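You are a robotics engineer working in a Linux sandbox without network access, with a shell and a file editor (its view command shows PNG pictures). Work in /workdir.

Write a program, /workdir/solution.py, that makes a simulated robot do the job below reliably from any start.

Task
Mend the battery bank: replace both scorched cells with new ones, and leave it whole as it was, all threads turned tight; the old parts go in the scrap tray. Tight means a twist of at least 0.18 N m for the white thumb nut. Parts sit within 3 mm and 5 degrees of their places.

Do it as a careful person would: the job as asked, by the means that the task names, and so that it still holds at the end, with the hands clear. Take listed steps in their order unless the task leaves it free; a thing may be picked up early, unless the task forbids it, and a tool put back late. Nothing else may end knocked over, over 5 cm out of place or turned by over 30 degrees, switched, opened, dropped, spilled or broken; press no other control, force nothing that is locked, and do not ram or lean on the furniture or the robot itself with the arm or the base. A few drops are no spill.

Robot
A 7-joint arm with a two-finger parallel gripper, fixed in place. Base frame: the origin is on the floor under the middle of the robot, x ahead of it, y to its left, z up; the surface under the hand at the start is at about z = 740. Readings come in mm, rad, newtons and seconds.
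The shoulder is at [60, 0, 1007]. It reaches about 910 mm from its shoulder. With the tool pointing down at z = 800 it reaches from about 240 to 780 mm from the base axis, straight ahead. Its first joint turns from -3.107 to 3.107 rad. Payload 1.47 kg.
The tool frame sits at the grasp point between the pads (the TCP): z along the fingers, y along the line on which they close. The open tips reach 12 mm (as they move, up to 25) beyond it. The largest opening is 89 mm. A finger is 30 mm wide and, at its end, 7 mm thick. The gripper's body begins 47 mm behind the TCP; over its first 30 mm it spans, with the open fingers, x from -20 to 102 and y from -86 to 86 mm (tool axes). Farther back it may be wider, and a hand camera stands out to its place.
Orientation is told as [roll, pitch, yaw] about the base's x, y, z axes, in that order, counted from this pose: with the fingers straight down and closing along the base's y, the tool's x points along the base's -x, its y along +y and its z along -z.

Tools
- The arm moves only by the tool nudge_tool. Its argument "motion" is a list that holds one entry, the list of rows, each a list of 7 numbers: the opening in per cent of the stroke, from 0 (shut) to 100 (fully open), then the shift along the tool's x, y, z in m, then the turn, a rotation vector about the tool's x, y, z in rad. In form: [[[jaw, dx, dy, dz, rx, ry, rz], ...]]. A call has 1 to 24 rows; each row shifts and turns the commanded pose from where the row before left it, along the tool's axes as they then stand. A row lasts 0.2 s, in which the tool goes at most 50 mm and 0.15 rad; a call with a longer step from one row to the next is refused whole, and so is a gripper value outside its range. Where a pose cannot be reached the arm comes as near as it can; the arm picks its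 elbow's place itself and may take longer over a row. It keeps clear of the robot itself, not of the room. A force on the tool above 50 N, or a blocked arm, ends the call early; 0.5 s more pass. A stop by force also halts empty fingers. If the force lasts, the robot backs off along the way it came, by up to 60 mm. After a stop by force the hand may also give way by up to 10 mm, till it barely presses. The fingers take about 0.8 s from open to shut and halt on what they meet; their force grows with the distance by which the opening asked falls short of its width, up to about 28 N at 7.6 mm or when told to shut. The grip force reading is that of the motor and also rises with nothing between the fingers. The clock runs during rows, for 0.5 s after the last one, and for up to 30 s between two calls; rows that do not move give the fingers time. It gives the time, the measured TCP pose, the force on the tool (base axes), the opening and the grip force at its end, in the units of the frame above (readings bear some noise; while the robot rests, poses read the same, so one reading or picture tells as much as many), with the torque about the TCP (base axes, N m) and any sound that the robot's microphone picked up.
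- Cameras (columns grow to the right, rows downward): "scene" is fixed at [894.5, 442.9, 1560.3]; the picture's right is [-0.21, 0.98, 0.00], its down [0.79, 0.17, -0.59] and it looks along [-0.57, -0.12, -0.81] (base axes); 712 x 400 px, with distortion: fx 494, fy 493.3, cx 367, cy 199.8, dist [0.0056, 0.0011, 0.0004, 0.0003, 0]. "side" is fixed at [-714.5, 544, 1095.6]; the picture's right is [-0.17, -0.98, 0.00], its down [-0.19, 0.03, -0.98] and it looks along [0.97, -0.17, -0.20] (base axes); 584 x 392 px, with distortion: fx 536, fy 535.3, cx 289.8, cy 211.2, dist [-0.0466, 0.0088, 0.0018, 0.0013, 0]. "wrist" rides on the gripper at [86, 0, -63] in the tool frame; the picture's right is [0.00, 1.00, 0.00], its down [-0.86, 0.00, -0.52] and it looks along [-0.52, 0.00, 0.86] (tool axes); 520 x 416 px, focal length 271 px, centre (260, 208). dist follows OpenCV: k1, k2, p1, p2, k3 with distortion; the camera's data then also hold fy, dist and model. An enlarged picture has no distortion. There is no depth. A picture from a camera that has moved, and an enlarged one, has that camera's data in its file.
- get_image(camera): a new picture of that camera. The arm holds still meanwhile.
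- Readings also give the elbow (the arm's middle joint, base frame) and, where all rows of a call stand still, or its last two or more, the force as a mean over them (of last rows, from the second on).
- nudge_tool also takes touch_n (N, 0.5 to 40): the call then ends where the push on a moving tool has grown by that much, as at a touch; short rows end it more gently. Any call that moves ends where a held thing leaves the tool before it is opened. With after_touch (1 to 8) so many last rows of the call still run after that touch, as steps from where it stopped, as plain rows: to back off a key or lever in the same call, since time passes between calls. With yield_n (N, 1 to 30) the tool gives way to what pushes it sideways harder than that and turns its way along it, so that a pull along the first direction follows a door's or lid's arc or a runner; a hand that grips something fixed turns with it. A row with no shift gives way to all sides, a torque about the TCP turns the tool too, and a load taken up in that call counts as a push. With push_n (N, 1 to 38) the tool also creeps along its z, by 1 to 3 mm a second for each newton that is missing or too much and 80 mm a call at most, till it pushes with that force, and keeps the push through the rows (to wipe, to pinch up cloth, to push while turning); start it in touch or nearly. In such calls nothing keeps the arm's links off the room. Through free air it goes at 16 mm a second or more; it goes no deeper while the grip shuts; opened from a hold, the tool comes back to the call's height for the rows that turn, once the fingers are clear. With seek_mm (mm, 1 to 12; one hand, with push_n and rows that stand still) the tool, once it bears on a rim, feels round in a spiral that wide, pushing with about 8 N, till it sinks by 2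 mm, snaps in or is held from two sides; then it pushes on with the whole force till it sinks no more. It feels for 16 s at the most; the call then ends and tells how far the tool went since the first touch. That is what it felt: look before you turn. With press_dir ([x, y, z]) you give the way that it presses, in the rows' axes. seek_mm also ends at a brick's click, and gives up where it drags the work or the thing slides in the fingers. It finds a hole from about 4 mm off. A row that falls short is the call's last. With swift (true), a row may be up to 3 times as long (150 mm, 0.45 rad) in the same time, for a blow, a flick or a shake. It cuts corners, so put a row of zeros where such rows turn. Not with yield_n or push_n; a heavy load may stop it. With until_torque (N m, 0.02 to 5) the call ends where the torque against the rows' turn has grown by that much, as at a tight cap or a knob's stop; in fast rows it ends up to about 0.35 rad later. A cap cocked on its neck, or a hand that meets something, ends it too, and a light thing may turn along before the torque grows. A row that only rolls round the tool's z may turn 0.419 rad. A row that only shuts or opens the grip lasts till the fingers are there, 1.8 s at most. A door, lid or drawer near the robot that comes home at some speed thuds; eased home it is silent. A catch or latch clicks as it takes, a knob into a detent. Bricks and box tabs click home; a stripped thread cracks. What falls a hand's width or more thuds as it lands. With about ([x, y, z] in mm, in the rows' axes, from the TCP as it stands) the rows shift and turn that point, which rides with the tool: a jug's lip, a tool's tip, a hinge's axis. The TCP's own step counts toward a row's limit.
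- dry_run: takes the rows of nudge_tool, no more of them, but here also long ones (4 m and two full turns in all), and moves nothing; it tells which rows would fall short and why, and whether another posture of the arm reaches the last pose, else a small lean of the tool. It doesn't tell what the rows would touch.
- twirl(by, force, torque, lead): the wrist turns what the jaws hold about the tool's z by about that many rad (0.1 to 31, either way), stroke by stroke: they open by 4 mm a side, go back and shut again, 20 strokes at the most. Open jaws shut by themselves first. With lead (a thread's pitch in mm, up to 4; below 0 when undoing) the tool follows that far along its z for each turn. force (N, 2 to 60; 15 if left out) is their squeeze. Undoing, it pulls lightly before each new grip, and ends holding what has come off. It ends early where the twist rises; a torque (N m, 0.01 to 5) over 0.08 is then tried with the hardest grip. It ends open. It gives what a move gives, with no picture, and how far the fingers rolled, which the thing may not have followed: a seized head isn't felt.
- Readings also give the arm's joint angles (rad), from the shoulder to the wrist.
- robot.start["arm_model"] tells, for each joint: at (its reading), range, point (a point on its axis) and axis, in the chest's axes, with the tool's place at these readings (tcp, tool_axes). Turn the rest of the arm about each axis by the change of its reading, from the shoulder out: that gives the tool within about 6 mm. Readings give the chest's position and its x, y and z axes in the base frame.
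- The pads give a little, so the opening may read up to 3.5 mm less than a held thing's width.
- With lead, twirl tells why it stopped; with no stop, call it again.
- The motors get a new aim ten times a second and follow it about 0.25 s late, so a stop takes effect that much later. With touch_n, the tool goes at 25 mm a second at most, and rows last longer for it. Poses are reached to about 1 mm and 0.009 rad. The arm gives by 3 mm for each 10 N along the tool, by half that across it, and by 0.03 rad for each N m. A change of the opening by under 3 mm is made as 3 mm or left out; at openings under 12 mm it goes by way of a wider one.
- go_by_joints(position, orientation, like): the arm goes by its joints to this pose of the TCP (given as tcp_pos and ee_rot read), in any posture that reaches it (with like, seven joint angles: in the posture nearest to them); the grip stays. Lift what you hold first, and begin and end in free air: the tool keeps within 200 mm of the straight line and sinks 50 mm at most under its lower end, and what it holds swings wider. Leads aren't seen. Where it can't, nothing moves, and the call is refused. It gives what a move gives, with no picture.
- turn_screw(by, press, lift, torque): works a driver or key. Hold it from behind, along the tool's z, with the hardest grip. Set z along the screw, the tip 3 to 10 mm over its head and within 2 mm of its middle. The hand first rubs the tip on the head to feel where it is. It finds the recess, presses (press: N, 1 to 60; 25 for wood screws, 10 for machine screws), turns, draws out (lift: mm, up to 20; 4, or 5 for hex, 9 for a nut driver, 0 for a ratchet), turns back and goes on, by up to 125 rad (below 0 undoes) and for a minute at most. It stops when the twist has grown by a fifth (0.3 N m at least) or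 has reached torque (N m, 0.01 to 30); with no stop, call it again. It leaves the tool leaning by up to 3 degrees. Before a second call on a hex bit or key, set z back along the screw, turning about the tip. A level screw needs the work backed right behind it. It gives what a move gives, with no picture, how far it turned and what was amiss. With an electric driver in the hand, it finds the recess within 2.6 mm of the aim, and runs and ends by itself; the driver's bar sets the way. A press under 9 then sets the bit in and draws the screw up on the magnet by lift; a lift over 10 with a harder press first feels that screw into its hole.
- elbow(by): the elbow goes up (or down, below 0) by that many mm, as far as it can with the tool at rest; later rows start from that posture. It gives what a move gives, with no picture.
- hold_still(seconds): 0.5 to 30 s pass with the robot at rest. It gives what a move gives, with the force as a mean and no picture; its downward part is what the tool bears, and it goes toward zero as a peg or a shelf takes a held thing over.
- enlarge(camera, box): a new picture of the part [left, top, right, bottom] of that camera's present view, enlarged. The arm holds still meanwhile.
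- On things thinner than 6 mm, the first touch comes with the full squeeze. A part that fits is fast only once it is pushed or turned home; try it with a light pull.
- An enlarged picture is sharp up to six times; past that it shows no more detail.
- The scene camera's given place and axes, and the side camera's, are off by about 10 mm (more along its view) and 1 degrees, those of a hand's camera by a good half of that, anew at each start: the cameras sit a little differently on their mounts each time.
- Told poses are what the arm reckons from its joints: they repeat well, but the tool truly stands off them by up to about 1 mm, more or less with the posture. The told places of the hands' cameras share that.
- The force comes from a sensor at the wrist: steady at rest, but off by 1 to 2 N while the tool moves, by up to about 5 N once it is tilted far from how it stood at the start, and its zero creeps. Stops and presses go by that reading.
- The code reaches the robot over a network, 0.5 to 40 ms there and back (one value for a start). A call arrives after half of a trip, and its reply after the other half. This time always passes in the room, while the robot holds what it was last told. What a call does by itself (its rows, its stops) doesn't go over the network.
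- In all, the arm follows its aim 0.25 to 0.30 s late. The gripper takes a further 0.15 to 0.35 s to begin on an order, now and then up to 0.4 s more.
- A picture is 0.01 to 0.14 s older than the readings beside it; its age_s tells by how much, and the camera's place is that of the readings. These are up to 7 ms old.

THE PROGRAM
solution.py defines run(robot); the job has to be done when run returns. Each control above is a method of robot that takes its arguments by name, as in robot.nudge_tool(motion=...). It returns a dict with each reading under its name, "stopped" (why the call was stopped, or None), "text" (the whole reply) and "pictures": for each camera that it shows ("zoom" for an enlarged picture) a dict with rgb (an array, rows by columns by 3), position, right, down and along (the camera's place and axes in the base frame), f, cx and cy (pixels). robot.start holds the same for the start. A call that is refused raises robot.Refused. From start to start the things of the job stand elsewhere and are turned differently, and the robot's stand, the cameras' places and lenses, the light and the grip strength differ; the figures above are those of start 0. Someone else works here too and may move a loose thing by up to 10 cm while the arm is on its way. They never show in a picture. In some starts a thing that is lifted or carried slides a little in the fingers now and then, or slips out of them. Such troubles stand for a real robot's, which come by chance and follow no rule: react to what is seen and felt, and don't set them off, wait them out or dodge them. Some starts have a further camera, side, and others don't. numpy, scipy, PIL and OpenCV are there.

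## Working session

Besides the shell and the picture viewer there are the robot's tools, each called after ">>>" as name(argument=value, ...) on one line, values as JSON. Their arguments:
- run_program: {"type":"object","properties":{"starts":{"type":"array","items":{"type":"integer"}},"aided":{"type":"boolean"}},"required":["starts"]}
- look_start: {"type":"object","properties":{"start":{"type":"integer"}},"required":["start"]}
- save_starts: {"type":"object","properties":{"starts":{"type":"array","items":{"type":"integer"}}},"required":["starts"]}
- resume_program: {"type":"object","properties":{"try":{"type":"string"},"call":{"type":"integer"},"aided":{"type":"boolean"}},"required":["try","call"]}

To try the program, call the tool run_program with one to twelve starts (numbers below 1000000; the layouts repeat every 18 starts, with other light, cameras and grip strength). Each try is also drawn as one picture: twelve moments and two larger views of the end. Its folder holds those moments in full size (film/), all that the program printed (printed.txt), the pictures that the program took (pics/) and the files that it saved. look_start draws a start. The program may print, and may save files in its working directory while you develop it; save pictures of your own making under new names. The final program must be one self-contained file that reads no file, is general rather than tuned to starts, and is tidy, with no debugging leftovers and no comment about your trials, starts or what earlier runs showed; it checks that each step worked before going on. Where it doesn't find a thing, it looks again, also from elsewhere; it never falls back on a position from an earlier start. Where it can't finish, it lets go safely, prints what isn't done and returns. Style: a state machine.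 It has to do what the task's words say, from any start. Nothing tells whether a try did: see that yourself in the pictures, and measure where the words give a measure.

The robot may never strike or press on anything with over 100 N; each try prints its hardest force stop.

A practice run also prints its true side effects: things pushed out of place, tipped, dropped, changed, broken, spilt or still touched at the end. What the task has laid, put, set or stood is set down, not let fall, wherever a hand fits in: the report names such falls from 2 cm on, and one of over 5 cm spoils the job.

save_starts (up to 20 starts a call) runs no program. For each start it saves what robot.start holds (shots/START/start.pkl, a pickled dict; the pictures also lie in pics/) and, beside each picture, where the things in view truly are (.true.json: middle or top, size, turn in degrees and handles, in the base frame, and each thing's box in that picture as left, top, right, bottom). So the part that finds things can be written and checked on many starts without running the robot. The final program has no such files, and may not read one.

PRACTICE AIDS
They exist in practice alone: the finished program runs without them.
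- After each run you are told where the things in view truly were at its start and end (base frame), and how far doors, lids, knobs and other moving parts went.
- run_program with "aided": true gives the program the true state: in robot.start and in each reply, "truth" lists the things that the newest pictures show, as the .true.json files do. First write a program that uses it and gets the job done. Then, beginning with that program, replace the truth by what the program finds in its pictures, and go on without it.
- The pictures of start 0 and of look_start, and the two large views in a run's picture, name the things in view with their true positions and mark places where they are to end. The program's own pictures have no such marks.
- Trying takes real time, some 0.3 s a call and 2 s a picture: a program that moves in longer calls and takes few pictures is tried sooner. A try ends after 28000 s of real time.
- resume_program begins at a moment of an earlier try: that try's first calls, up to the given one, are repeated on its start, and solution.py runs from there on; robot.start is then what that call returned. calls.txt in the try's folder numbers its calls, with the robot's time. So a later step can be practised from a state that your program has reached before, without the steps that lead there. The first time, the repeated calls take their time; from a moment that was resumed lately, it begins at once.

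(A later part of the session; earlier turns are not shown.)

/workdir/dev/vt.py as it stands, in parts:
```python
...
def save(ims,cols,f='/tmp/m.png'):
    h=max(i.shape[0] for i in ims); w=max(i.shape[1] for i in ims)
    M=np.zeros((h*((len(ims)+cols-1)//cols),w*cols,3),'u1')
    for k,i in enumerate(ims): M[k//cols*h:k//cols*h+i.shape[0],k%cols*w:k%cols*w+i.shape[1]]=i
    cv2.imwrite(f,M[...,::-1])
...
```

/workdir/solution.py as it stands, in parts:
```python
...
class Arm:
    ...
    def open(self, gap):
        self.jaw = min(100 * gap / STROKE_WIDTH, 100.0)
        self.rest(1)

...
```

>>> run_program(starts=[420,421,422,423,424,425,426,427,428,429,430,431])

```text
start 420: the program ran to its end; ended at 779 s after 560 calls; force stops 0; side effects: none; picture: runs/045_start420/film.png
truly, at the start (base frame, mm): blue cell middle [378.0, 470.0, 798.0], turned -45.0 degrees; blue cell middle [674.0, 218.0, 772.0], turned 38.0 degrees; blue cell middle [414.0, 433.0, 798.0], turned -45.0 degrees; blue cell middle [433.0, 414.0, 798.0], turned -45.0 degrees; blue cell middle [551.0, 231.0, 772.0], turned -40.0 degrees; blue cell middle [470.0, 378.0, 798.0], turned -45.0 degrees; orange contact lid middle [424.0, 424.0, 844.0], turned -45.0 degrees; white thumb nut middle [354.0, 493.0, 846.0], turned -45.0 degrees; white thumb nut middle [493.0, 354.0, 846.0], turned -45.0 degrees; scorched cell middle [396.0, 451.0, 798.0], turned -45.0 degrees; scorched cell middle [451.0, 396.0, 798.0], turned -45.0 degrees; scrap tray top [268.0, 579.0, 744.0], turned -45.0 degrees; scrap tray middle [268.0, 579.0, 755.0], turned -45.0 degrees; white patch lead middle [47.0, 631.0, 742.0]; yellow patch lead middle [125.0, 709.0, 742.0]; battery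 bank case middle [424.0, 424.0, 795.0], turned -45.0 degrees
truly, at the end (base frame, mm): blue cell middle [376.0, 469.0, 798.0], turned -45.0 degrees; blue cell middle [395.0, 450.0, 798.0], turned 38.0 degrees; blue cell middle [413.0, 432.0, 798.0], turned -45.0 degrees; blue cell middle [432.0, 414.0, 798.0], turned -45.0 degrees; blue cell middle [451.0, 396.0, 798.0], turned -39.0 degrees; blue cell middle [469.0, 377.0, 798.0], turned -45.0 degrees; orange contact lid middle [422.0, 423.0, 844.0], turned -45.0 degrees; white thumb nut middle [353.0, 492.0, 846.0], turned -87.0 degrees; white thumb nut middle [492.0, 354.0, 846.0], turned -69.0 degrees; scorched cell middle [280.0, 539.0, 776.0], turned -45.0 degrees; scorched cell middle [263.0, 556.0, 776.0], turned -46.0 degrees; scrap tray top [268.0, 579.0, 744.0], turned -45.0 degrees; cell holder middle [579.0, 268.0, 750.0], turned -45.0 degrees; battery bank case middle [422.0, 423.0, 795.0], turned -45.0 degrees; leaflet middle [544.0, 629.0, 873.0], turned -54.0 degrees
The battery bank is mended.

start 421: the program ran to its end; ended at 756 s after 530 calls; force stops 0; side effects: none; picture: runs/045_start421/film.png
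truly, at the start (base frame, mm): blue cell middle [342.0, 434.0, 798.0], turned -45.0 degrees; blue cell middle [321.0, 233.0, 772.0], turned 170.0 degrees; blue cell middle [379.0, 397.0, 798.0], turned -45.0 degrees; blue cell middle [397.0, 379.0, 798.0], turned -45.0 degrees; blue cell middle [487.0, 143.0, 772.0], turned -118.0 degrees; blue cell middle [434.0, 342.0, 798.0], turned -45.0 degrees; orange contact lid middle [388.0, 388.0, 844.0], turned -45.0 degrees; white thumb nut middle [319.0, 457.0, 846.0], turned -45.0 degrees; white thumb nut middle [458.0, 319.0, 846.0], turned -45.0 degrees; scorched cell middle [361.0, 416.0, 798.0], turned -45.0 degrees; scorched cell middle [416.0, 361.0, 798.0], turned -45.0 degrees; scrap tray top [233.0, 544.0, 744.0], turned -45.0 degrees; battery bank case middle [388.0, 388.0, 795.0], turned -45.0 degrees; scrap tray middle [233.0, 544.0, 755.0], turned -45.0 degrees; cell holder middle [544.0, 233.0, 750.0], turned -45.0 degrees
truly, at the end (base frame, mm): blue cell middle [341.0, 433.0, 798.0], turned -45.0 degrees; blue cell middle [416.0, 360.0, 798.0], turned 170.0 degrees; blue cell middle [378.0, 397.0, 798.0], turned -45.0 degrees; blue cell middle [396.0, 378.0, 798.0], turned -45.0 degrees; blue cell middle [360.0, 415.0, 798.0], turned -118.0 degrees; blue cell middle [433.0, 342.0, 798.0], turned -45.0 degrees; orange contact lid middle [388.0, 388.0, 844.0], turned -45.0 degrees; white thumb nut middle [318.0, 457.0, 846.0], turned -87.0 degrees; white thumb nut middle [457.0, 318.0, 846.0], turned -70.0 degrees; scorched cell middle [243.0, 505.0, 776.0], turned -45.0 degrees; scorched cell middle [226.0, 522.0, 776.0], turned -45.0 degrees; scrap tray top [233.0, 544.0, 744.0], turned -45.0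 degrees; cell holder middle [544.0, 233.0, 750.0], turned -45.0 degrees; battery bank case middle [387.0, 388.0, 795.0], turned -45.0 degrees; leaflet middle [600.0, 533.0, 873.0], turned -47.0 degrees
The battery bank is mended.

start 422: the program ran to its end; ended at 817 s after 556 calls; force stops 0; side effects: none; picture: runs/045_start422/film.png
truly, at the start (base frame, mm): blue cell middle [484.0, 505.0, 798.0], turned -45.0 degrees; blue cell middle [698.0, 500.0, 772.0], turned 117.0 degrees; blue cell middle [520.0, 468.0, 798.0], turned -45.0 degrees; blue cell middle [539.0, 450.0, 798.0], turned -45.0 degrees; blue cell middle [574.0, 317.0, 772.0], turned -58.0 degrees; blue cell middle [576.0, 413.0, 798.0], turned -45.0 degrees; orange contact lid middle [530.0, 459.0, 844.0], turned -45.0 degrees; white thumb nut middle [460.0, 528.0, 846.0], turned -45.0 degrees; white thumb nut middle [599.0, 390.0, 846.0], turned -45.0 degrees; scorched cell middle [502.0, 486.0, 798.0], turned -45.0 degrees; scorched cell middle [557.0, 431.0, 798.0], turned -45.0 degrees; scrap tray top [374.0, 614.0, 744.0], turned -45.0 degrees; battery bank case middle [530.0, 459.0, 795.0], turned -45.0 degrees
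truly, at the end (base frame, mm): blue cell middle [482.0, 504.0, 798.0], turned -45.0 degrees; blue cell middle [501.0, 486.0, 798.0], turned 132.0 degrees; blue cell middle [519.0, 467.0, 798.0], turned -45.0 degrees; blue cell middle [538.0, 449.0, 798.0], turned -45.0 degrees; blue cell middle [556.0, 430.0, 798.0], turned -57.0 degrees; blue cell middle [574.0, 412.0, 798.0], turned -45.0 degrees; orange contact lid middle [528.0, 458.0, 844.0], turned -45.0 degrees; white thumb nut middle [459.0, 527.0, 846.0], turned -89.0 degrees; white thumb nut middle [598.0, 389.0, 846.0], turned -58.0 degrees; scorched cell middle [385.0, 575.0, 776.0], turned -45.0 degrees; scorched cell middle [368.0, 591.0, 776.0], turned -44.0 degrees; scrap tray top [374.0, 614.0, 744.0], turned -45.0 degrees; cell holder middle [685.0, 303.0, 750.0], turned -45.0 degrees; battery bank case middle [528.0, 458.0, 795.0], turned -45.0 degrees
The battery bank is mended.

start 423: the program ran to its end; ended at 877 s after 615 calls; force stops 0; side effects: none; picture: runs/045_start423/film.png
truly, at the start (base frame, mm): blue cell middle [549.0, 165.0, 798.0], turned -90.0 degrees; blue cell middle [410.0, -137.0, 772.0], turned 62.0 degrees; blue cell middle [549.0, 113.0, 798.0], turned -90.0 degrees; blue cell middle [549.0, 87.0, 798.0], turned -90.0 degrees; blue cell middle [667.0, -134.0, 772.0], turned -162.0 degrees; blue cell middle [549.0, 35.0, 798.0], turned -90.0 degrees; orange contact lid middle [549.0, 100.0, 844.0], turned -90.0 degrees; white thumb nut middle [549.0, 198.0, 846.0], turned -90.0 degrees; white thumb nut middle [549.0, 2.0, 846.0], turned -90.0 degrees; scorched cell middle [549.0, 139.0, 798.0], turned -90.0 degrees; scorched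 cell middle [549.0, 61.0, 798.0], turned -90.0 degrees; scrap tray top [549.0, 320.0, 744.0], turned -90.0 degrees; cell holder middle [549.0, -120.0, 750.0], turned -90.0 degrees
truly, at the end (base frame, mm): blue cell middle [547.0, 165.0, 798.0], turned -90.0 degrees; blue cell middle [548.0, 61.0, 798.0], turned -174.0 degrees; blue cell middle [547.0, 113.0, 798.0], turned -90.0 degrees; blue cell middle [547.0, 87.0, 798.0], turned -90.0 degrees; blue cell middle [547.0, 139.0, 798.0], turned -166.0 degrees; blue cell middle [547.0, 35.0, 798.0], turned -90.0 degrees; orange contact lid middle [547.0, 101.0, 844.0], turned -90.0 degrees; white thumb nut middle [547.0, 198.0, 846.0], turned -140.0 degrees; white thumb nut middle [547.0, 2.0, 846.0], turned -124.0 degrees; scorched cell middle [529.0, 286.0, 776.0], turned -90.0 degrees; scorched cell middle [529.0, 308.0, 776.0], turned -90.0 degrees; scrap tray top [549.0, 320.0, 744.0], turned -90.0 degrees; cell holder middle [549.0, -120.0, 750.0], turned -90.0 degrees; battery bank case middle [547.0, 100.0, 795.0], turned -90.0 degrees; leaflet middle [792.0, 147.0, 873.0], turned -71.0 degrees
fit_cell: a move was stopped: stopped in row 10: the held thing left the tool; the commanded pose is now the measured one
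The battery bank is mended.

start 424: the program ran to its end; ended at 783 s after 556 calls; force stops 0; side effects: none; picture: runs/045_start424/film.png
truly, at the start (base frame, mm): blue cell middle [342.0, 505.0, 798.0], turned -45.0 degrees; blue cell middle [550.0, 448.0, 772.0], turned -78.0 degrees; blue cell middle [379.0, 468.0, 798.0], turned -45.0 degrees; blue cell middle [397.0, 450.0, 798.0], turned -45.0 degrees; blue cell middle [460.0, 297.0, 772.0], turned -63.0 degrees; blue cell middle [434.0, 413.0, 798.0], turned -45.0 degrees; orange contact lid middle [388.0, 459.0, 844.0], turned -45.0 degrees; white thumb nut middle [319.0, 528.0, 846.0], turned -45.0 degrees; white thumb nut middle [458.0, 390.0, 846.0], turned -45.0 degrees; scorched cell middle [361.0, 486.0, 798.0], turned -45.0 degrees; scorched cell middle [416.0, 431.0, 798.0], turned -45.0 degrees; scrap tray top [233.0, 614.0, 744.0], turned -45.0 degrees
truly, at the end (base frame, mm): blue cell middle [342.0, 504.0, 798.0], turned -46.0 degrees; blue cell middle [361.0, 486.0, 798.0], turned -78.0 degrees; blue cell middle [378.0, 467.0, 798.0], turned -46.0 degrees; blue cell middle [396.0, 448.0, 798.0], turned -46.0 degrees; blue cell middle [415.0, 430.0, 798.0], turned -62.0 degrees; blue cell middle [433.0, 411.0, 798.0], turned -46.0 degrees; orange contact lid middle [387.0, 458.0, 844.0], turned -45.0 degrees; white thumb nut middle [319.0, 527.0, 846.0], turned -87.0 degrees; white thumb nut middle [456.0, 387.0, 846.0], turned -72.0 degrees; scorched cell middle [243.0, 575.0, 776.0], turned -46.0 degrees; scorched cell middle [227.0, 591.0, 776.0], turned -46.0 degrees; scrap tray top [233.0, 614.0, 744.0], turned -45.0 degrees; battery bank case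 middle [387.0, 457.0, 795.0], turned -46.0 degrees; cell holder middle [544.0, 303.0, 750.0], turned -45.0 degrees; scrap tray middle [233.0, 614.0, 755.0], turned -45.0 degrees; leaflet middle [558.0, 649.0, 873.0], turned -49.0 degrees
The battery bank is mended.

start 425: the program ran to its end; ended at 776 s after 579 calls; force stops 0; side effects: none; picture: runs/045_start425/film.png
truly, at the start (base frame, mm): blue cell middle [448.0, 399.0, 798.0], turned -45.0 degrees; blue cell middle [513.0, 94.0, 772.0], turned 117.0 degrees; blue cell middle [485.0, 362.0, 798.0], turned -45.0 degrees; blue cell middle [503.0, 344.0, 798.0], turned -45.0 degrees; blue cell middle [660.0, 299.0, 772.0], turned -59.0 degrees; blue cell middle [540.0, 307.0, 798.0], turned -45.0 degrees; orange contact lid middle [494.0, 353.0, 844.0], turned -45.0 degrees; white thumb nut middle [425.0, 422.0, 846.0], turned -45.0 degrees; white thumb nut middle [564.0, 284.0, 846.0], turned -45.0 degrees; scorched cell middle [467.0, 380.0, 798.0], turned -45.0 degrees; scorched cell middle [522.0, 325.0, 798.0], turned -45.0 degrees; scrap tray top [339.0, 508.0, 744.0], turned -45.0 degrees; battery bank case middle [494.0, 353.0, 795.0], turned -45.0 degrees; cell holder middle [650.0, 197.0, 750.0], turned -45.0 degrees
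truly, at the end (base frame, mm): blue cell middle [448.0, 396.0, 798.0], turned -46.0 degrees; blue cell middle [521.0, 321.0, 798.0], turned 117.0 degrees; blue cell middle [485.0, 359.0, 798.0], turned -46.0 degrees; blue cell middle [503.0, 340.0, 798.0], turned -46.0 degrees; blue cell middle [467.0, 377.0, 798.0], turned -60.0 degrees; blue cell middle [539.0, 303.0, 798.0], turned -46.0 degrees; orange contact lid middle [493.0, 350.0, 844.0], turned -46.0 degrees; white thumb nut middle [425.0, 420.0, 846.0], turned -77.0 degrees; white thumb nut middle [562.0, 279.0, 846.0], turned -58.0 degrees; scorched cell middle [350.0, 468.0, 776.0], turned -46.0 degrees; scorched cell middle [334.0, 485.0, 776.0], turned -46.0 degrees; scrap tray top [339.0, 508.0, 744.0], turned -45.0 degrees; battery bank case middle [494.0, 350.0, 795.0], turned -46.0 degrees; cell holder middle [650.0, 197.0, 750.0], turned -45.0 degrees; scrap tray middle [339.0, 508.0, 755.0], turned -45.0 degrees
close_lid: the lid is not where it was
The battery bank is mended.

start 426: the program ran to its end; ended at 782 s after 562 calls; force stops 0; side effects: none; picture: runs/045_start426/film.png
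truly, at the start (base frame, mm): blue cell middle [413.0, 434.0, 798.0], turned -45.0 degrees; blue cell middle [416.0, 205.0, 772.0], turned 98.0 degrees; blue cell middle [450.0, 397.0, 798.0], turned -45.0 degrees; blue cell middle [468.0, 379.0, 798.0], turned -45.0 degrees; blue cell middle [506.0, 448.0, 772.0], turned 142.0 degrees; blue cell middle [505.0, 342.0, 798.0], turned -45.0 degrees; orange contact lid middle [459.0, 388.0, 844.0], turned -45.0 degrees; white thumb nut middle [390.0, 457.0, 846.0], turned -45.0 degrees; white thumb nut middle [528.0, 319.0, 846.0], turned -45.0 degrees; scorched cell middle [431.0, 416.0, 798.0], turned -45.0 degrees; scorched cell middle [486.0, 361.0, 798.0], turned -45.0 degrees; scrap tray top [303.0, 544.0, 744.0], turned -45.0 degrees; battery bank case middle [459.0, 388.0, 795.0], turned -45.0 degrees; cell holder middle [614.0, 233.0, 750.0], turned -45.0 degrees; scrap tray middle [303.0, 544.0, 755.0], turned -45.0 degrees; leaflet middle [628.0, 587.0, 873.0], turned -53.0 degrees
truly, at the end (base frame, mm): blue cell middle [412.0, 433.0, 798.0], turned -45.0 degrees; blue cell middle [486.0, 360.0, 798.0], turned 98.0 degrees; blue cell middle [449.0, 397.0, 798.0], turned -45.0 degrees; blue cell middle [467.0, 378.0, 798.0], turned -45.0 degrees; blue cell middle [430.0, 416.0, 798.0], turned 127.0 degrees; blue cell middle [504.0, 342.0, 798.0], turned -45.0 degrees; orange contact lid middle [457.0, 388.0, 844.0], turned -45.0 degrees; white thumb nut middle [388.0, 457.0, 846.0], turned -74.0 degrees; white thumb nut middle [527.0, 318.0, 846.0], turned -59.0 degrees; scorched cell middle [315.0, 504.0, 776.0], turned -45.0 degrees; scorched cell middle [298.0, 520.0, 776.0], turned -45.0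 degrees; scrap tray top [303.0, 544.0, 744.0], turned -45.0 degrees; cell holder middle [614.0, 233.0, 750.0], turned -45.0 degrees; battery bank case middle [458.0, 388.0, 795.0], turned -45.0 degrees; leaflet middle [628.0, 587.0, 873.0], turned -53.0 degrees
undo_nut: a move was stopped: stopped in row 4: the held thing left the tool; the commanded pose is now the measured one
The battery bank is mended.

start 427: the program ran to its end; ended at 831 s after 596 calls; force stops 0; side effects: none; picture: runs/045_start427/film.png
truly, at the start (base frame, mm): blue cell middle [342.0, 505.0, 798.0], turned -45.0 degrees; blue cell middle [597.0, 332.0, 772.0], turned -36.0 degrees; blue cell middle [379.0, 468.0, 798.0], turned -45.0 degrees; blue cell middle [397.0, 450.0, 798.0], turned -45.0 degrees; blue cell middle [357.0, 351.0, 772.0], turned -94.0 degrees; blue cell middle [434.0, 413.0, 798.0], turned -45.0 degrees; orange contact lid middle [388.0, 459.0, 844.0], turned -45.0 degrees; white thumb nut middle [319.0, 528.0, 846.0], turned -45.0 degrees; white thumb nut middle [458.0, 390.0, 846.0], turned -45.0 degrees; scorched cell middle [361.0, 486.0, 798.0], turned -45.0 degrees; scorched cell middle [416.0, 431.0, 798.0], turned -45.0 degrees; scrap tray top [233.0, 614.0, 744.0], turned -45.0 degrees; white patch lead middle [12.0, 666.0, 742.0]; scrap tray middle [233.0, 614.0, 755.0], turned -45.0 degrees
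truly, at the end (base frame, mm): blue cell middle [341.0, 503.0, 798.0], turned -45.0 degrees; blue cell middle [360.0, 485.0, 798.0], turned -35.0 degrees; blue cell middle [377.0, 466.0, 798.0], turned -45.0 degrees; blue cell middle [396.0, 448.0, 798.0], turned -45.0 degrees; blue cell middle [415.0, 430.0, 798.0], turned -94.0 degrees; blue cell middle [433.0, 411.0, 798.0], turned -45.0 degrees; orange contact lid middle [386.0, 458.0, 844.0], turned -45.0 degrees; white thumb nut middle [317.0, 526.0, 846.0], turned -92.0 degrees; white thumb nut middle [456.0, 388.0, 846.0], turned 164.0 degrees; scorched cell middle [244.0, 575.0, 776.0], turned -45.0 degrees; scorched cell middle [227.0, 592.0, 776.0], turned -37.0 degrees; scrap tray top [233.0, 614.0, 744.0], turned -45.0 degrees; cell holder middle [544.0, 303.0, 750.0], turned -45.0 degrees; battery bank case middle [387.0, 457.0, 795.0], turned -45.0 degrees
fit_nut: the fingers missed the thumb nut
The battery bank is mended.

start 428: the program ran to its end; ended at 850 s after 577 calls; force stops 0; side effects: none; picture: runs/045_start428/film.png
truly, at the start (base frame, mm): blue cell middle [413.0, 576.0, 798.0], turned -45.0 degrees; blue cell middle [610.0, 465.0, 772.0], turned 135.0 degrees; blue cell middle [450.0, 539.0, 798.0], turned -45.0 degrees; blue cell middle [468.0, 520.0, 798.0], turned -45.0 degrees; blue cell middle [682.0, 327.0, 772.0], turned 85.0 degrees; blue cell middle [505.0, 484.0, 798.0], turned -45.0 degrees; orange contact lid middle [459.0, 530.0, 844.0], turned -45.0 degrees; white thumb nut middle [390.0, 599.0, 846.0], turned -45.0 degrees; white thumb nut middle [528.0, 460.0, 846.0], turned -45.0 degrees; scorched cell middle [431.0, 557.0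, 798.0], turned -45.0 degrees; scorched cell middle [486.0, 502.0, 798.0], turned -45.0 degrees; scrap tray top [303.0, 685.0, 744.0], turned -45.0 degrees; white patch lead middle [82.0, 737.0, 742.0]
truly, at the end (base frame, mm): blue cell middle [412.0, 574.0, 798.0], turned -45.0 degrees; blue cell middle [430.0, 556.0, 798.0], turned 120.0 degrees; blue cell middle [448.0, 538.0, 798.0], turned -45.0 degrees; blue cell middle [467.0, 519.0, 798.0], turned -45.0 degrees; blue cell middle [485.0, 501.0, 798.0], turned 25.0 degrees; blue cell middle [503.0, 482.0, 798.0], turned -45.0 degrees; orange contact lid middle [458.0, 529.0, 844.0], turned -45.0 degrees; white thumb nut middle [388.0, 598.0, 846.0], turned -92.0 degrees; white thumb nut middle [527.0, 459.0, 846.0], turned -74.0 degrees; scorched cell middle [314.0, 646.0, 776.0], turned -45.0 degrees; scorched cell middle [298.0, 662.0, 776.0], turned -45.0 degrees; scrap tray top [303.0, 685.0, 744.0], turned -45.0 degrees; cell holder middle [614.0, 374.0, 750.0], turned -45.0 degrees; battery bank case middle [458.0, 528.0, 795.0], turned -45.0 degrees; leaflet middle [676.0, 633.0, 873.0], turned -58.0 degrees
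The battery bank is mended.

start 429: the program ran to its end; ended at 805 s after 575 calls; force stops 0; side effects: none; picture: runs/045_start429/film.png
truly, at the start (base frame, mm): blue cell middle [307.0, 540.0, 798.0], turned -45.0 degrees; blue cell middle [233.0, 408.0, 772.0], turned -62.0 degrees; blue cell middle [344.0, 503.0, 798.0], turned -45.0 degrees; blue cell middle [362.0, 485.0, 798.0], turned -45.0 degrees; blue cell middle [553.0, 469.0, 772.0], turned 64.0 degrees; blue cell middle [399.0, 448.0, 798.0], turned -45.0 degrees; orange contact lid middle [353.0, 494.0, 844.0], turned -45.0 degrees; white thumb nut middle [284.0, 564.0, 846.0], turned -45.0 degrees; white thumb nut middle [422.0, 425.0, 846.0], turned -45.0 degrees; scorched cell middle [325.0, 522.0, 798.0], turned -45.0 degrees; scorched cell middle [380.0, 467.0, 798.0], turned -45.0 degrees; scrap tray top [197.0, 650.0, 744.0], turned -45.0 degrees; battery bank case middle [353.0, 494.0, 795.0], turned -45.0 degrees; cell holder middle [508.0, 339.0, 750.0], turned -45.0 degrees
truly, at the end (base frame, mm): blue cell middle [306.0, 539.0, 798.0], turned -45.0 degrees; blue cell middle [324.0, 521.0, 798.0], turned -59.0 degrees; blue cell middle [343.0, 503.0, 798.0], turned -45.0 degrees; blue cell middle [361.0, 484.0, 798.0], turned -45.0 degrees; blue cell middle [379.0, 465.0, 798.0], turned 64.0 degrees; blue cell middle [398.0, 447.0, 798.0], turned -45.0 degrees; orange contact lid middle [352.0, 493.0, 844.0], turned -45.0 degrees; white thumb nut middle [283.0, 563.0, 846.0], turned -103.0 degrees; white thumb nut middle [421.0, 424.0, 846.0], turned -77.0 degrees; scorched cell middle [209.0, 610.0, 776.0], turned -45.0 degrees; scorched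 cell middle [192.0, 627.0, 776.0], turned -45.0 degrees; scrap tray top [197.0, 650.0, 744.0], turned -45.0 degrees; cell holder middle [508.0, 339.0, 750.0], turned -45.0 degrees; battery bank case middle [352.0, 493.0, 795.0], turned -45.0 degrees
close_lid: the lid is not where it was
The battery bank is mended.

start 430: the program ran to its end; ended at 798 s after 596 calls; force stops 0; side effects: none; picture: runs/045_start430/film.png
truly, at the start (base frame, mm): blue cell middle [378.0, 470.0, 798.0], turned -45.0 degrees; blue cell middle [278.0, 344.0, 772.0], turned -86.0 degrees; blue cell middle [414.0, 433.0, 798.0], turned -45.0 degrees; blue cell middle [433.0, 414.0, 798.0], turned -45.0 degrees; blue cell middle [609.0, 129.0, 772.0], turned 130.0 degrees; blue cell middle [470.0, 378.0, 798.0], turned -45.0 degrees; orange contact lid middle [424.0, 424.0, 844.0], turned -45.0 degrees; white thumb nut middle [354.0, 493.0, 846.0], turned -45.0 degrees; white thumb nut middle [493.0, 354.0, 846.0], turned -45.0 degrees; scorched cell middle [396.0, 451.0, 798.0], turned -45.0 degrees; scorched cell middle [451.0, 396.0, 798.0], turned -45.0 degrees; scrap tray top [268.0, 579.0, 744.0], turned -45.0 degrees; battery bank case middle [424.0, 424.0, 795.0], turned -45.0 degrees; scrap tray middle [268.0, 579.0, 755.0], turned -45.0 degrees; leaflet middle [580.0, 573.0, 873.0], turned -41.0 degrees; cell holder middle [579.0, 268.0, 750.0], turned -45.0 degrees
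truly, at the end (base frame, mm): blue cell middle [377.0, 468.0, 798.0], turned -45.0 degrees; blue cell middle [395.0, 450.0, 798.0], turned -85.0 degrees; blue cell middle [413.0, 431.0, 798.0], turned -45.0 degrees; blue cell middle [431.0, 413.0, 798.0], turned -45.0 degrees; blue cell middle [450.0, 395.0, 798.0], turned 129.0 degrees; blue cell middle [468.0, 376.0, 798.0], turned -45.0 degrees; orange contact lid middle [422.0, 422.0, 844.0], turned -46.0 degrees; white thumb nut middle [353.0, 492.0, 846.0], turned -89.0 degrees; white thumb nut middle [491.0, 353.0, 846.0], turned -42.0 degrees; scorched cell middle [279.0, 541.0, 776.0], turned -46.0 degrees; scorched cell middle [263.0, 557.0, 776.0], turned -38.0 degrees; scrap tray top [268.0, 579.0, 744.0], turned -45.0 degrees; cell holder middle [579.0, 268.0, 750.0], turned -45.0 degrees; battery bank case middle [422.0, 422.0, 795.0], turned -45.0 degrees; leaflet middle [580.0, 573.0, 873.0], turned -41.0 degrees
undo_nut: a move was stopped: stopped in row 4: the held thing left the tool; the commanded pose is now the measured one
The battery bank is mended.

start 431: the program ran to its end; ended at 829 s after 579 calls; force stops 0; side effects: none; picture: runs/045_start431/film.png
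truly, at the start (base frame, mm): blue cell middle [699.0, 115.0, 798.0], turned -90.0 degrees; blue cell middle [632.0, -196.0, 772.0], turned 148.0 degrees; blue cell middle [699.0, 63.0, 798.0], turned -90.0 degrees; blue cell middle [699.0, 37.0, 798.0], turned -90.0 degrees; blue cell middle [874.0, 94.0, 772.0], turned 99.0 degrees; blue cell middle [699.0, -15.0, 798.0], turned -90.0 degrees; orange contact lid middle [699.0, 50.0, 844.0], turned -90.0 degrees; white thumb nut middle [699.0, 148.0, 846.0], turned -90.0 degrees; white thumb nut middle [699.0, -48.0, 846.0], turned -90.0 degrees; scorched cell middle [699.0, 89.0, 798.0], turned -90.0 degrees; scorched cell middle [699.0, 11.0, 798.0], turned -90.0 degrees; scrap tray top [699.0, 270.0, 744.0], turned -90.0 degrees
truly, at the end (base frame, mm): blue cell middle [697.0, 115.0, 798.0], turned -90.0 degrees; blue cell middle [696.0, 11.0, 798.0], turned 147.0 degrees; blue cell middle [697.0, 63.0, 798.0], turned -90.0 degrees; blue cell middle [697.0, 37.0, 798.0], turned -90.0 degrees; blue cell middle [696.0, 89.0, 798.0], turned 80.0 degrees; blue cell middle [696.0, -15.0, 798.0], turned -90.0 degrees; orange contact lid middle [696.0, 50.0, 844.0], turned -90.0 degrees; white thumb nut middle [697.0, 148.0, 846.0], turned -135.0 degrees; white thumb nut middle [696.0, -48.0, 846.0], turned -117.0 degrees; scorched cell middle [679.0, 235.0, 776.0], turned -90.0 degrees; scorched cell middle [679.0, 258.0, 776.0], turned -90.0 degrees; scrap tray top [699.0, 270.0, 744.0], turned -90.0 degrees; cell holder middle [699.0, -170.0, 750.0], turned -90.0 degrees; battery bank case middle [697.0, 50.0, 795.0], turned -90.0 degrees; leaflet middle [1020.0, 29.0, 873.0], turned -96.0 degrees
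The battery bank is mended.
```

View /workdir/runs/045_start427/film.png

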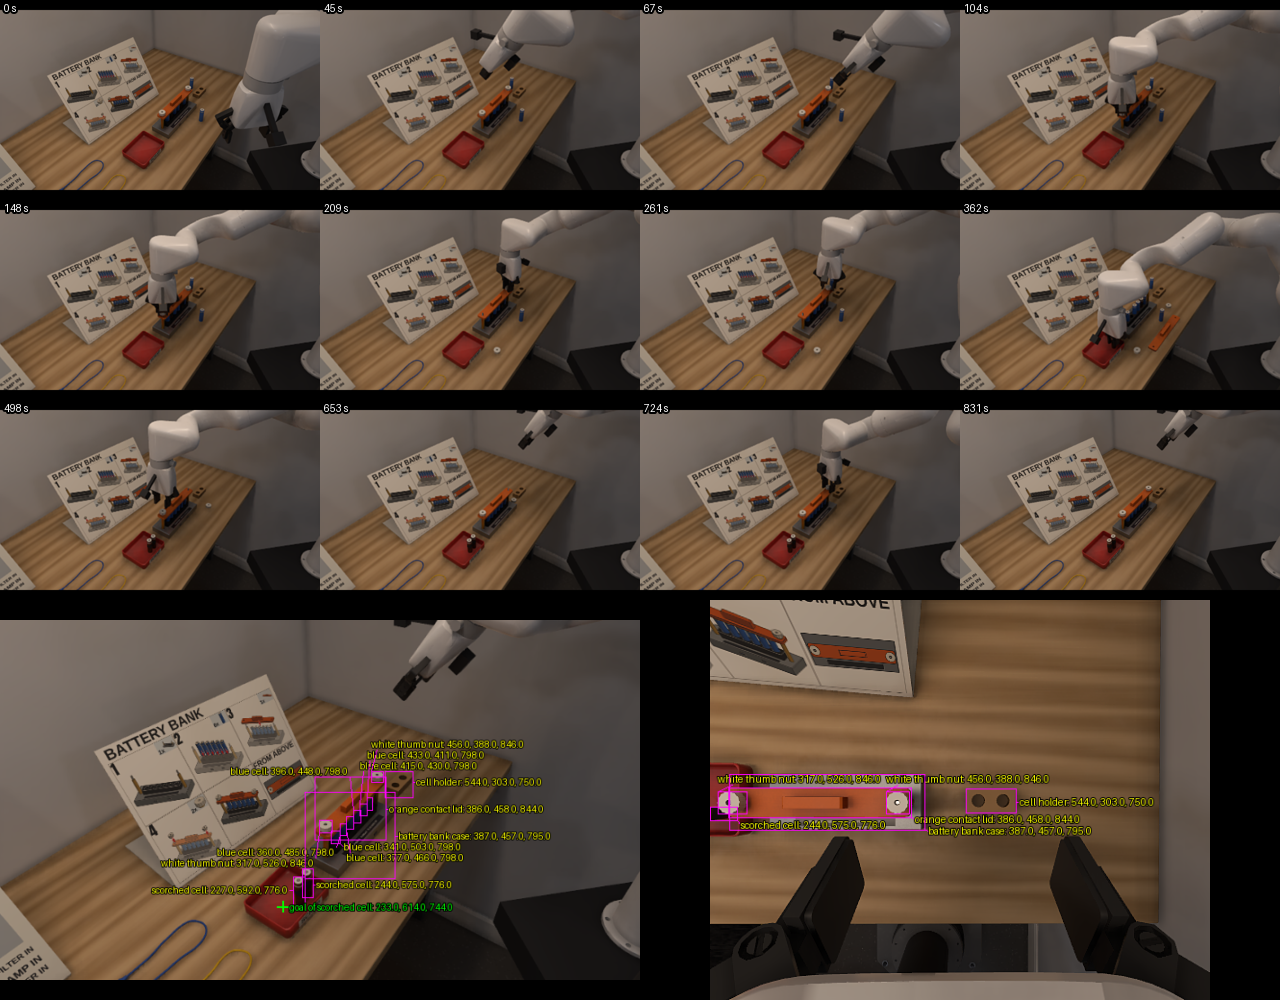

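```bash
cd /workdir/runs/045_start427; ls pics | grep png | tail -62 | tr '\n' ' '; echo; tail -n +440 calls.txt | awk '{printf "%s:%s:%s ",$1,$2,substr($4,1,3)}'
```

```text
309_zoom.png 310_zoom.png 315_zoom.png 319_zoom.png 330_zoom.png 331_zoom.png 335_zoom.png 337_zoom.png 341_zoom.png 342_zoom.png 347_zoom.png 360_zoom.png 361_zoom.png 364_zoom.png 367_zoom.png 370_zoom.png 371_zoom.png 375_zoom.png 384_zoom.png 385_wrist.png 390_wrist.png 393_zoom.png 394_zoom.png 398_zoom.png 408_zoom.png 409_zoom.png 412_zoom.png 415_zoom.png 416_zoom.png 420_zoom.png 421_zoom.png 485_zoom.png 490_zoom.png 501_wrist.png 502_zoom.png 503_zoom.png 504_zoom.png 505_zoom.png 506_zoom.png 509_wrist.png 510_zoom.png 513_zoom.png 517_zoom.png 524_zoom.png 529_zoom.png 540_zoom.png 551_zoom.png 552_zoom.png 557_zoom.png 559_zoom.png 563_zoom.png 564_zoom.png 568_zoom.png 569_zoom.png 636_zoom.png 640_wrist.png 641_zoom.png 642_zoom.png 643_zoom.png 644_zoom.png 645_zoom.png 649_wrist.png 
440:618.9:nud 441:619.8:nud 442:619.8:enl 443:620.6:nud 444:623.6:nud 445:624.9:nud 446:626.1:nud 447:629.0:nud 448:630.0:nud 449:633.1:nud 450:633.9:nud 451:635.5:go_ 452:637.5:nud 453:637.5:get 454:637.5:enl 455:637.7:enl 456:637.8:enl 457:637.8:enl 458:637.9:enl 459:640.1:nud 460:640.8:nud 461:640.9:get 462:642.5:enl 463:644.3:nud 464:645.1:nud 465:645.1:enl 466:646.9:nud 467:647.6:nud 468:648.7:go_ 469:648.8:enl 470:649.9:nud 471:650.7:nud 472:652.9:nud 473:656.4:nud 474:657.4:nud 475:657.4:enl 476:658.2:nud 477:661.1:nud 478:662.5:nud 479:664.4:nud 480:664.5:enl 481:665.5:nud 482:668.9:nud 483:669.6:nud 484:672.1:nud 485:673.4:nud 486:674.6:nud 487:675.3:nud 488:676.3:nud 489:679.2:nud 490:680.2:nud 491:680.2:enl 492:681.0:nud 493:684.0:nud 494:685.5:nud 495:687.5:nud 496:688.5:nud 497:689.6:nud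 498:690.8:nud 499:692.1:nud 500:692.9:nud 501:692.9:enl 502:693.0:enl 503:694.0:nud 504:694.8:nud 505:695.5:nud 506:697.2:nud 507:697.2:enl 508:699.8:nud 509:699.9:enl 510:701.5:nud 511:702.8:nud 512:703.6:nud 513:703.6:enl 514:703.7:enl 515:704.5:nud 516:705.2:nud 517:706.0:nud 518:706.0:enl 519:706.1:enl 520:707.3:nud 521:710.5:nud 522:711.8:nud 523:714.5:nud 524:716.0:nud 525:718.6:nud 526:719.7:nud 527:722.3:nud 528:724.0:nud 529:726.6:nud 530:727.3:nud 531:728.5:nud 532:731.0:nud 533:732.2:nud 534:734.7:nud 535:736.1:nud 536:738.7:nud 537:739.9:nud 538:742.4:nud 539:743.2:nud 540:743.9:nud 541:744.7:nud 542:746.0:nud 543:748.6:nud 544:749.7:nud 545:752.3:nud 546:753.0:nud 547:754.2:nud 548:756.7:nud 549:758.1:nud 550:760.6:nud 551:761.4:nud 552:762.5:nud 553:767.7:nud 554:768.8:nud 555:771.4:nud 556:772.1:nud 557:773.2:nud 558:778.4:nud 559:779.8:nud 560:782.3:nud 561:783.6:nud 562:788.8:nud 563:790.0:nud 564:792.5:nud 565:793.9:nud 566:799.4:nud 567:800.5:nud 568:803.1:nud 569:804.4:nud 570:805.4:nud 571:806.6:nud 572:807.5:nud 573:808.3:nud 574:809.6:nud 575:811.5:nud 576:812.9:nud 577:813.8:nud 578:815.1:nud 579:817.5:nud 580:818.9:nud 581:820.0:nud 582:821.4:nud 583:821.4:enl 584:823.6:nud 585:824.4:nud 586:825.9:nud 587:825.9:get 588:826.0:enl 589:826.1:enl 590:826.2:enl 591:826.3:enl 592:826.3:enl 593:828.5:nud 594:829.3:nud 595:830.6:go_ 596:830.6:get 
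```

```bash
cd /workdir/runs/045_start427/pics; python3 - <<'E'
from PIL import Image, ImageDraw
n=['390_wrist','490_zoom','509_wrist','510_zoom','529_zoom','636_zoom']
W=Image.new('RGB',(3*390,2*312))
for i,k in enumerate(n):
    im=Image.open(k+'.png').convert('RGB').resize((390,312)); ImageDraw.Draw(im).text((5,5),k,fill=(255,255,0)); W.paste(im,(i%3*390,i//3*312))
W.save('/workdir/dev/miss427.png')
E
md5sum /workdir/solution.py /workdir/runs/045_start427/solution.py
```

```text
cc2b2bff3411802ad043212697c9d239  /workdir/solution.py
cc2b2bff3411802ad043212697c9d239  /workdir/runs/045_start427/solution.py
```

View /workdir/dev/miss427.png

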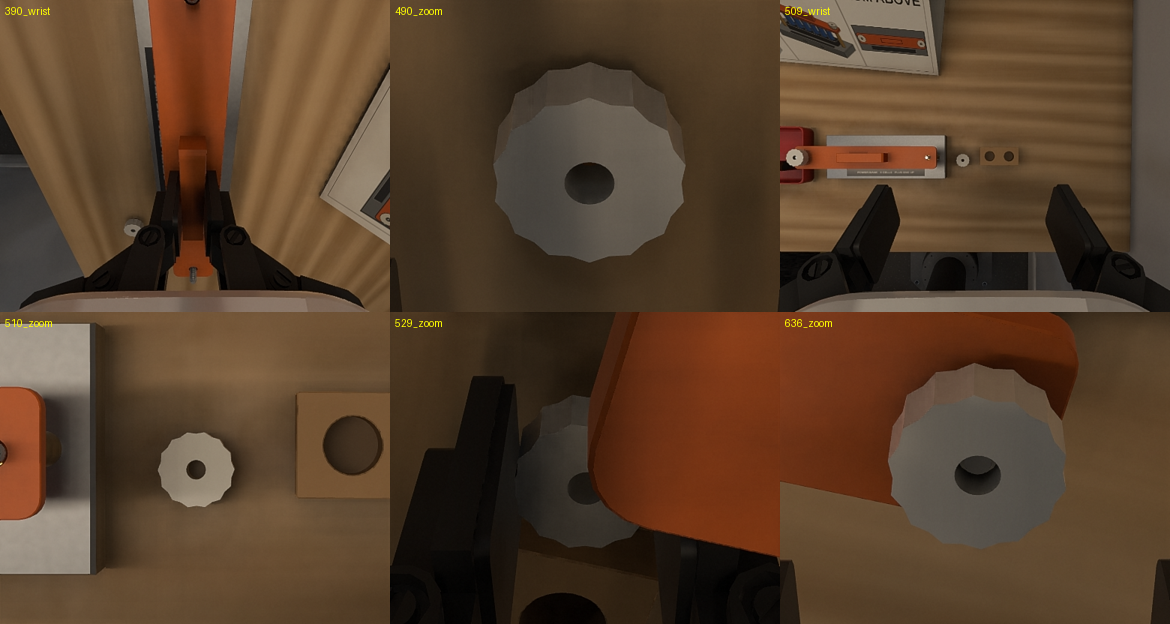

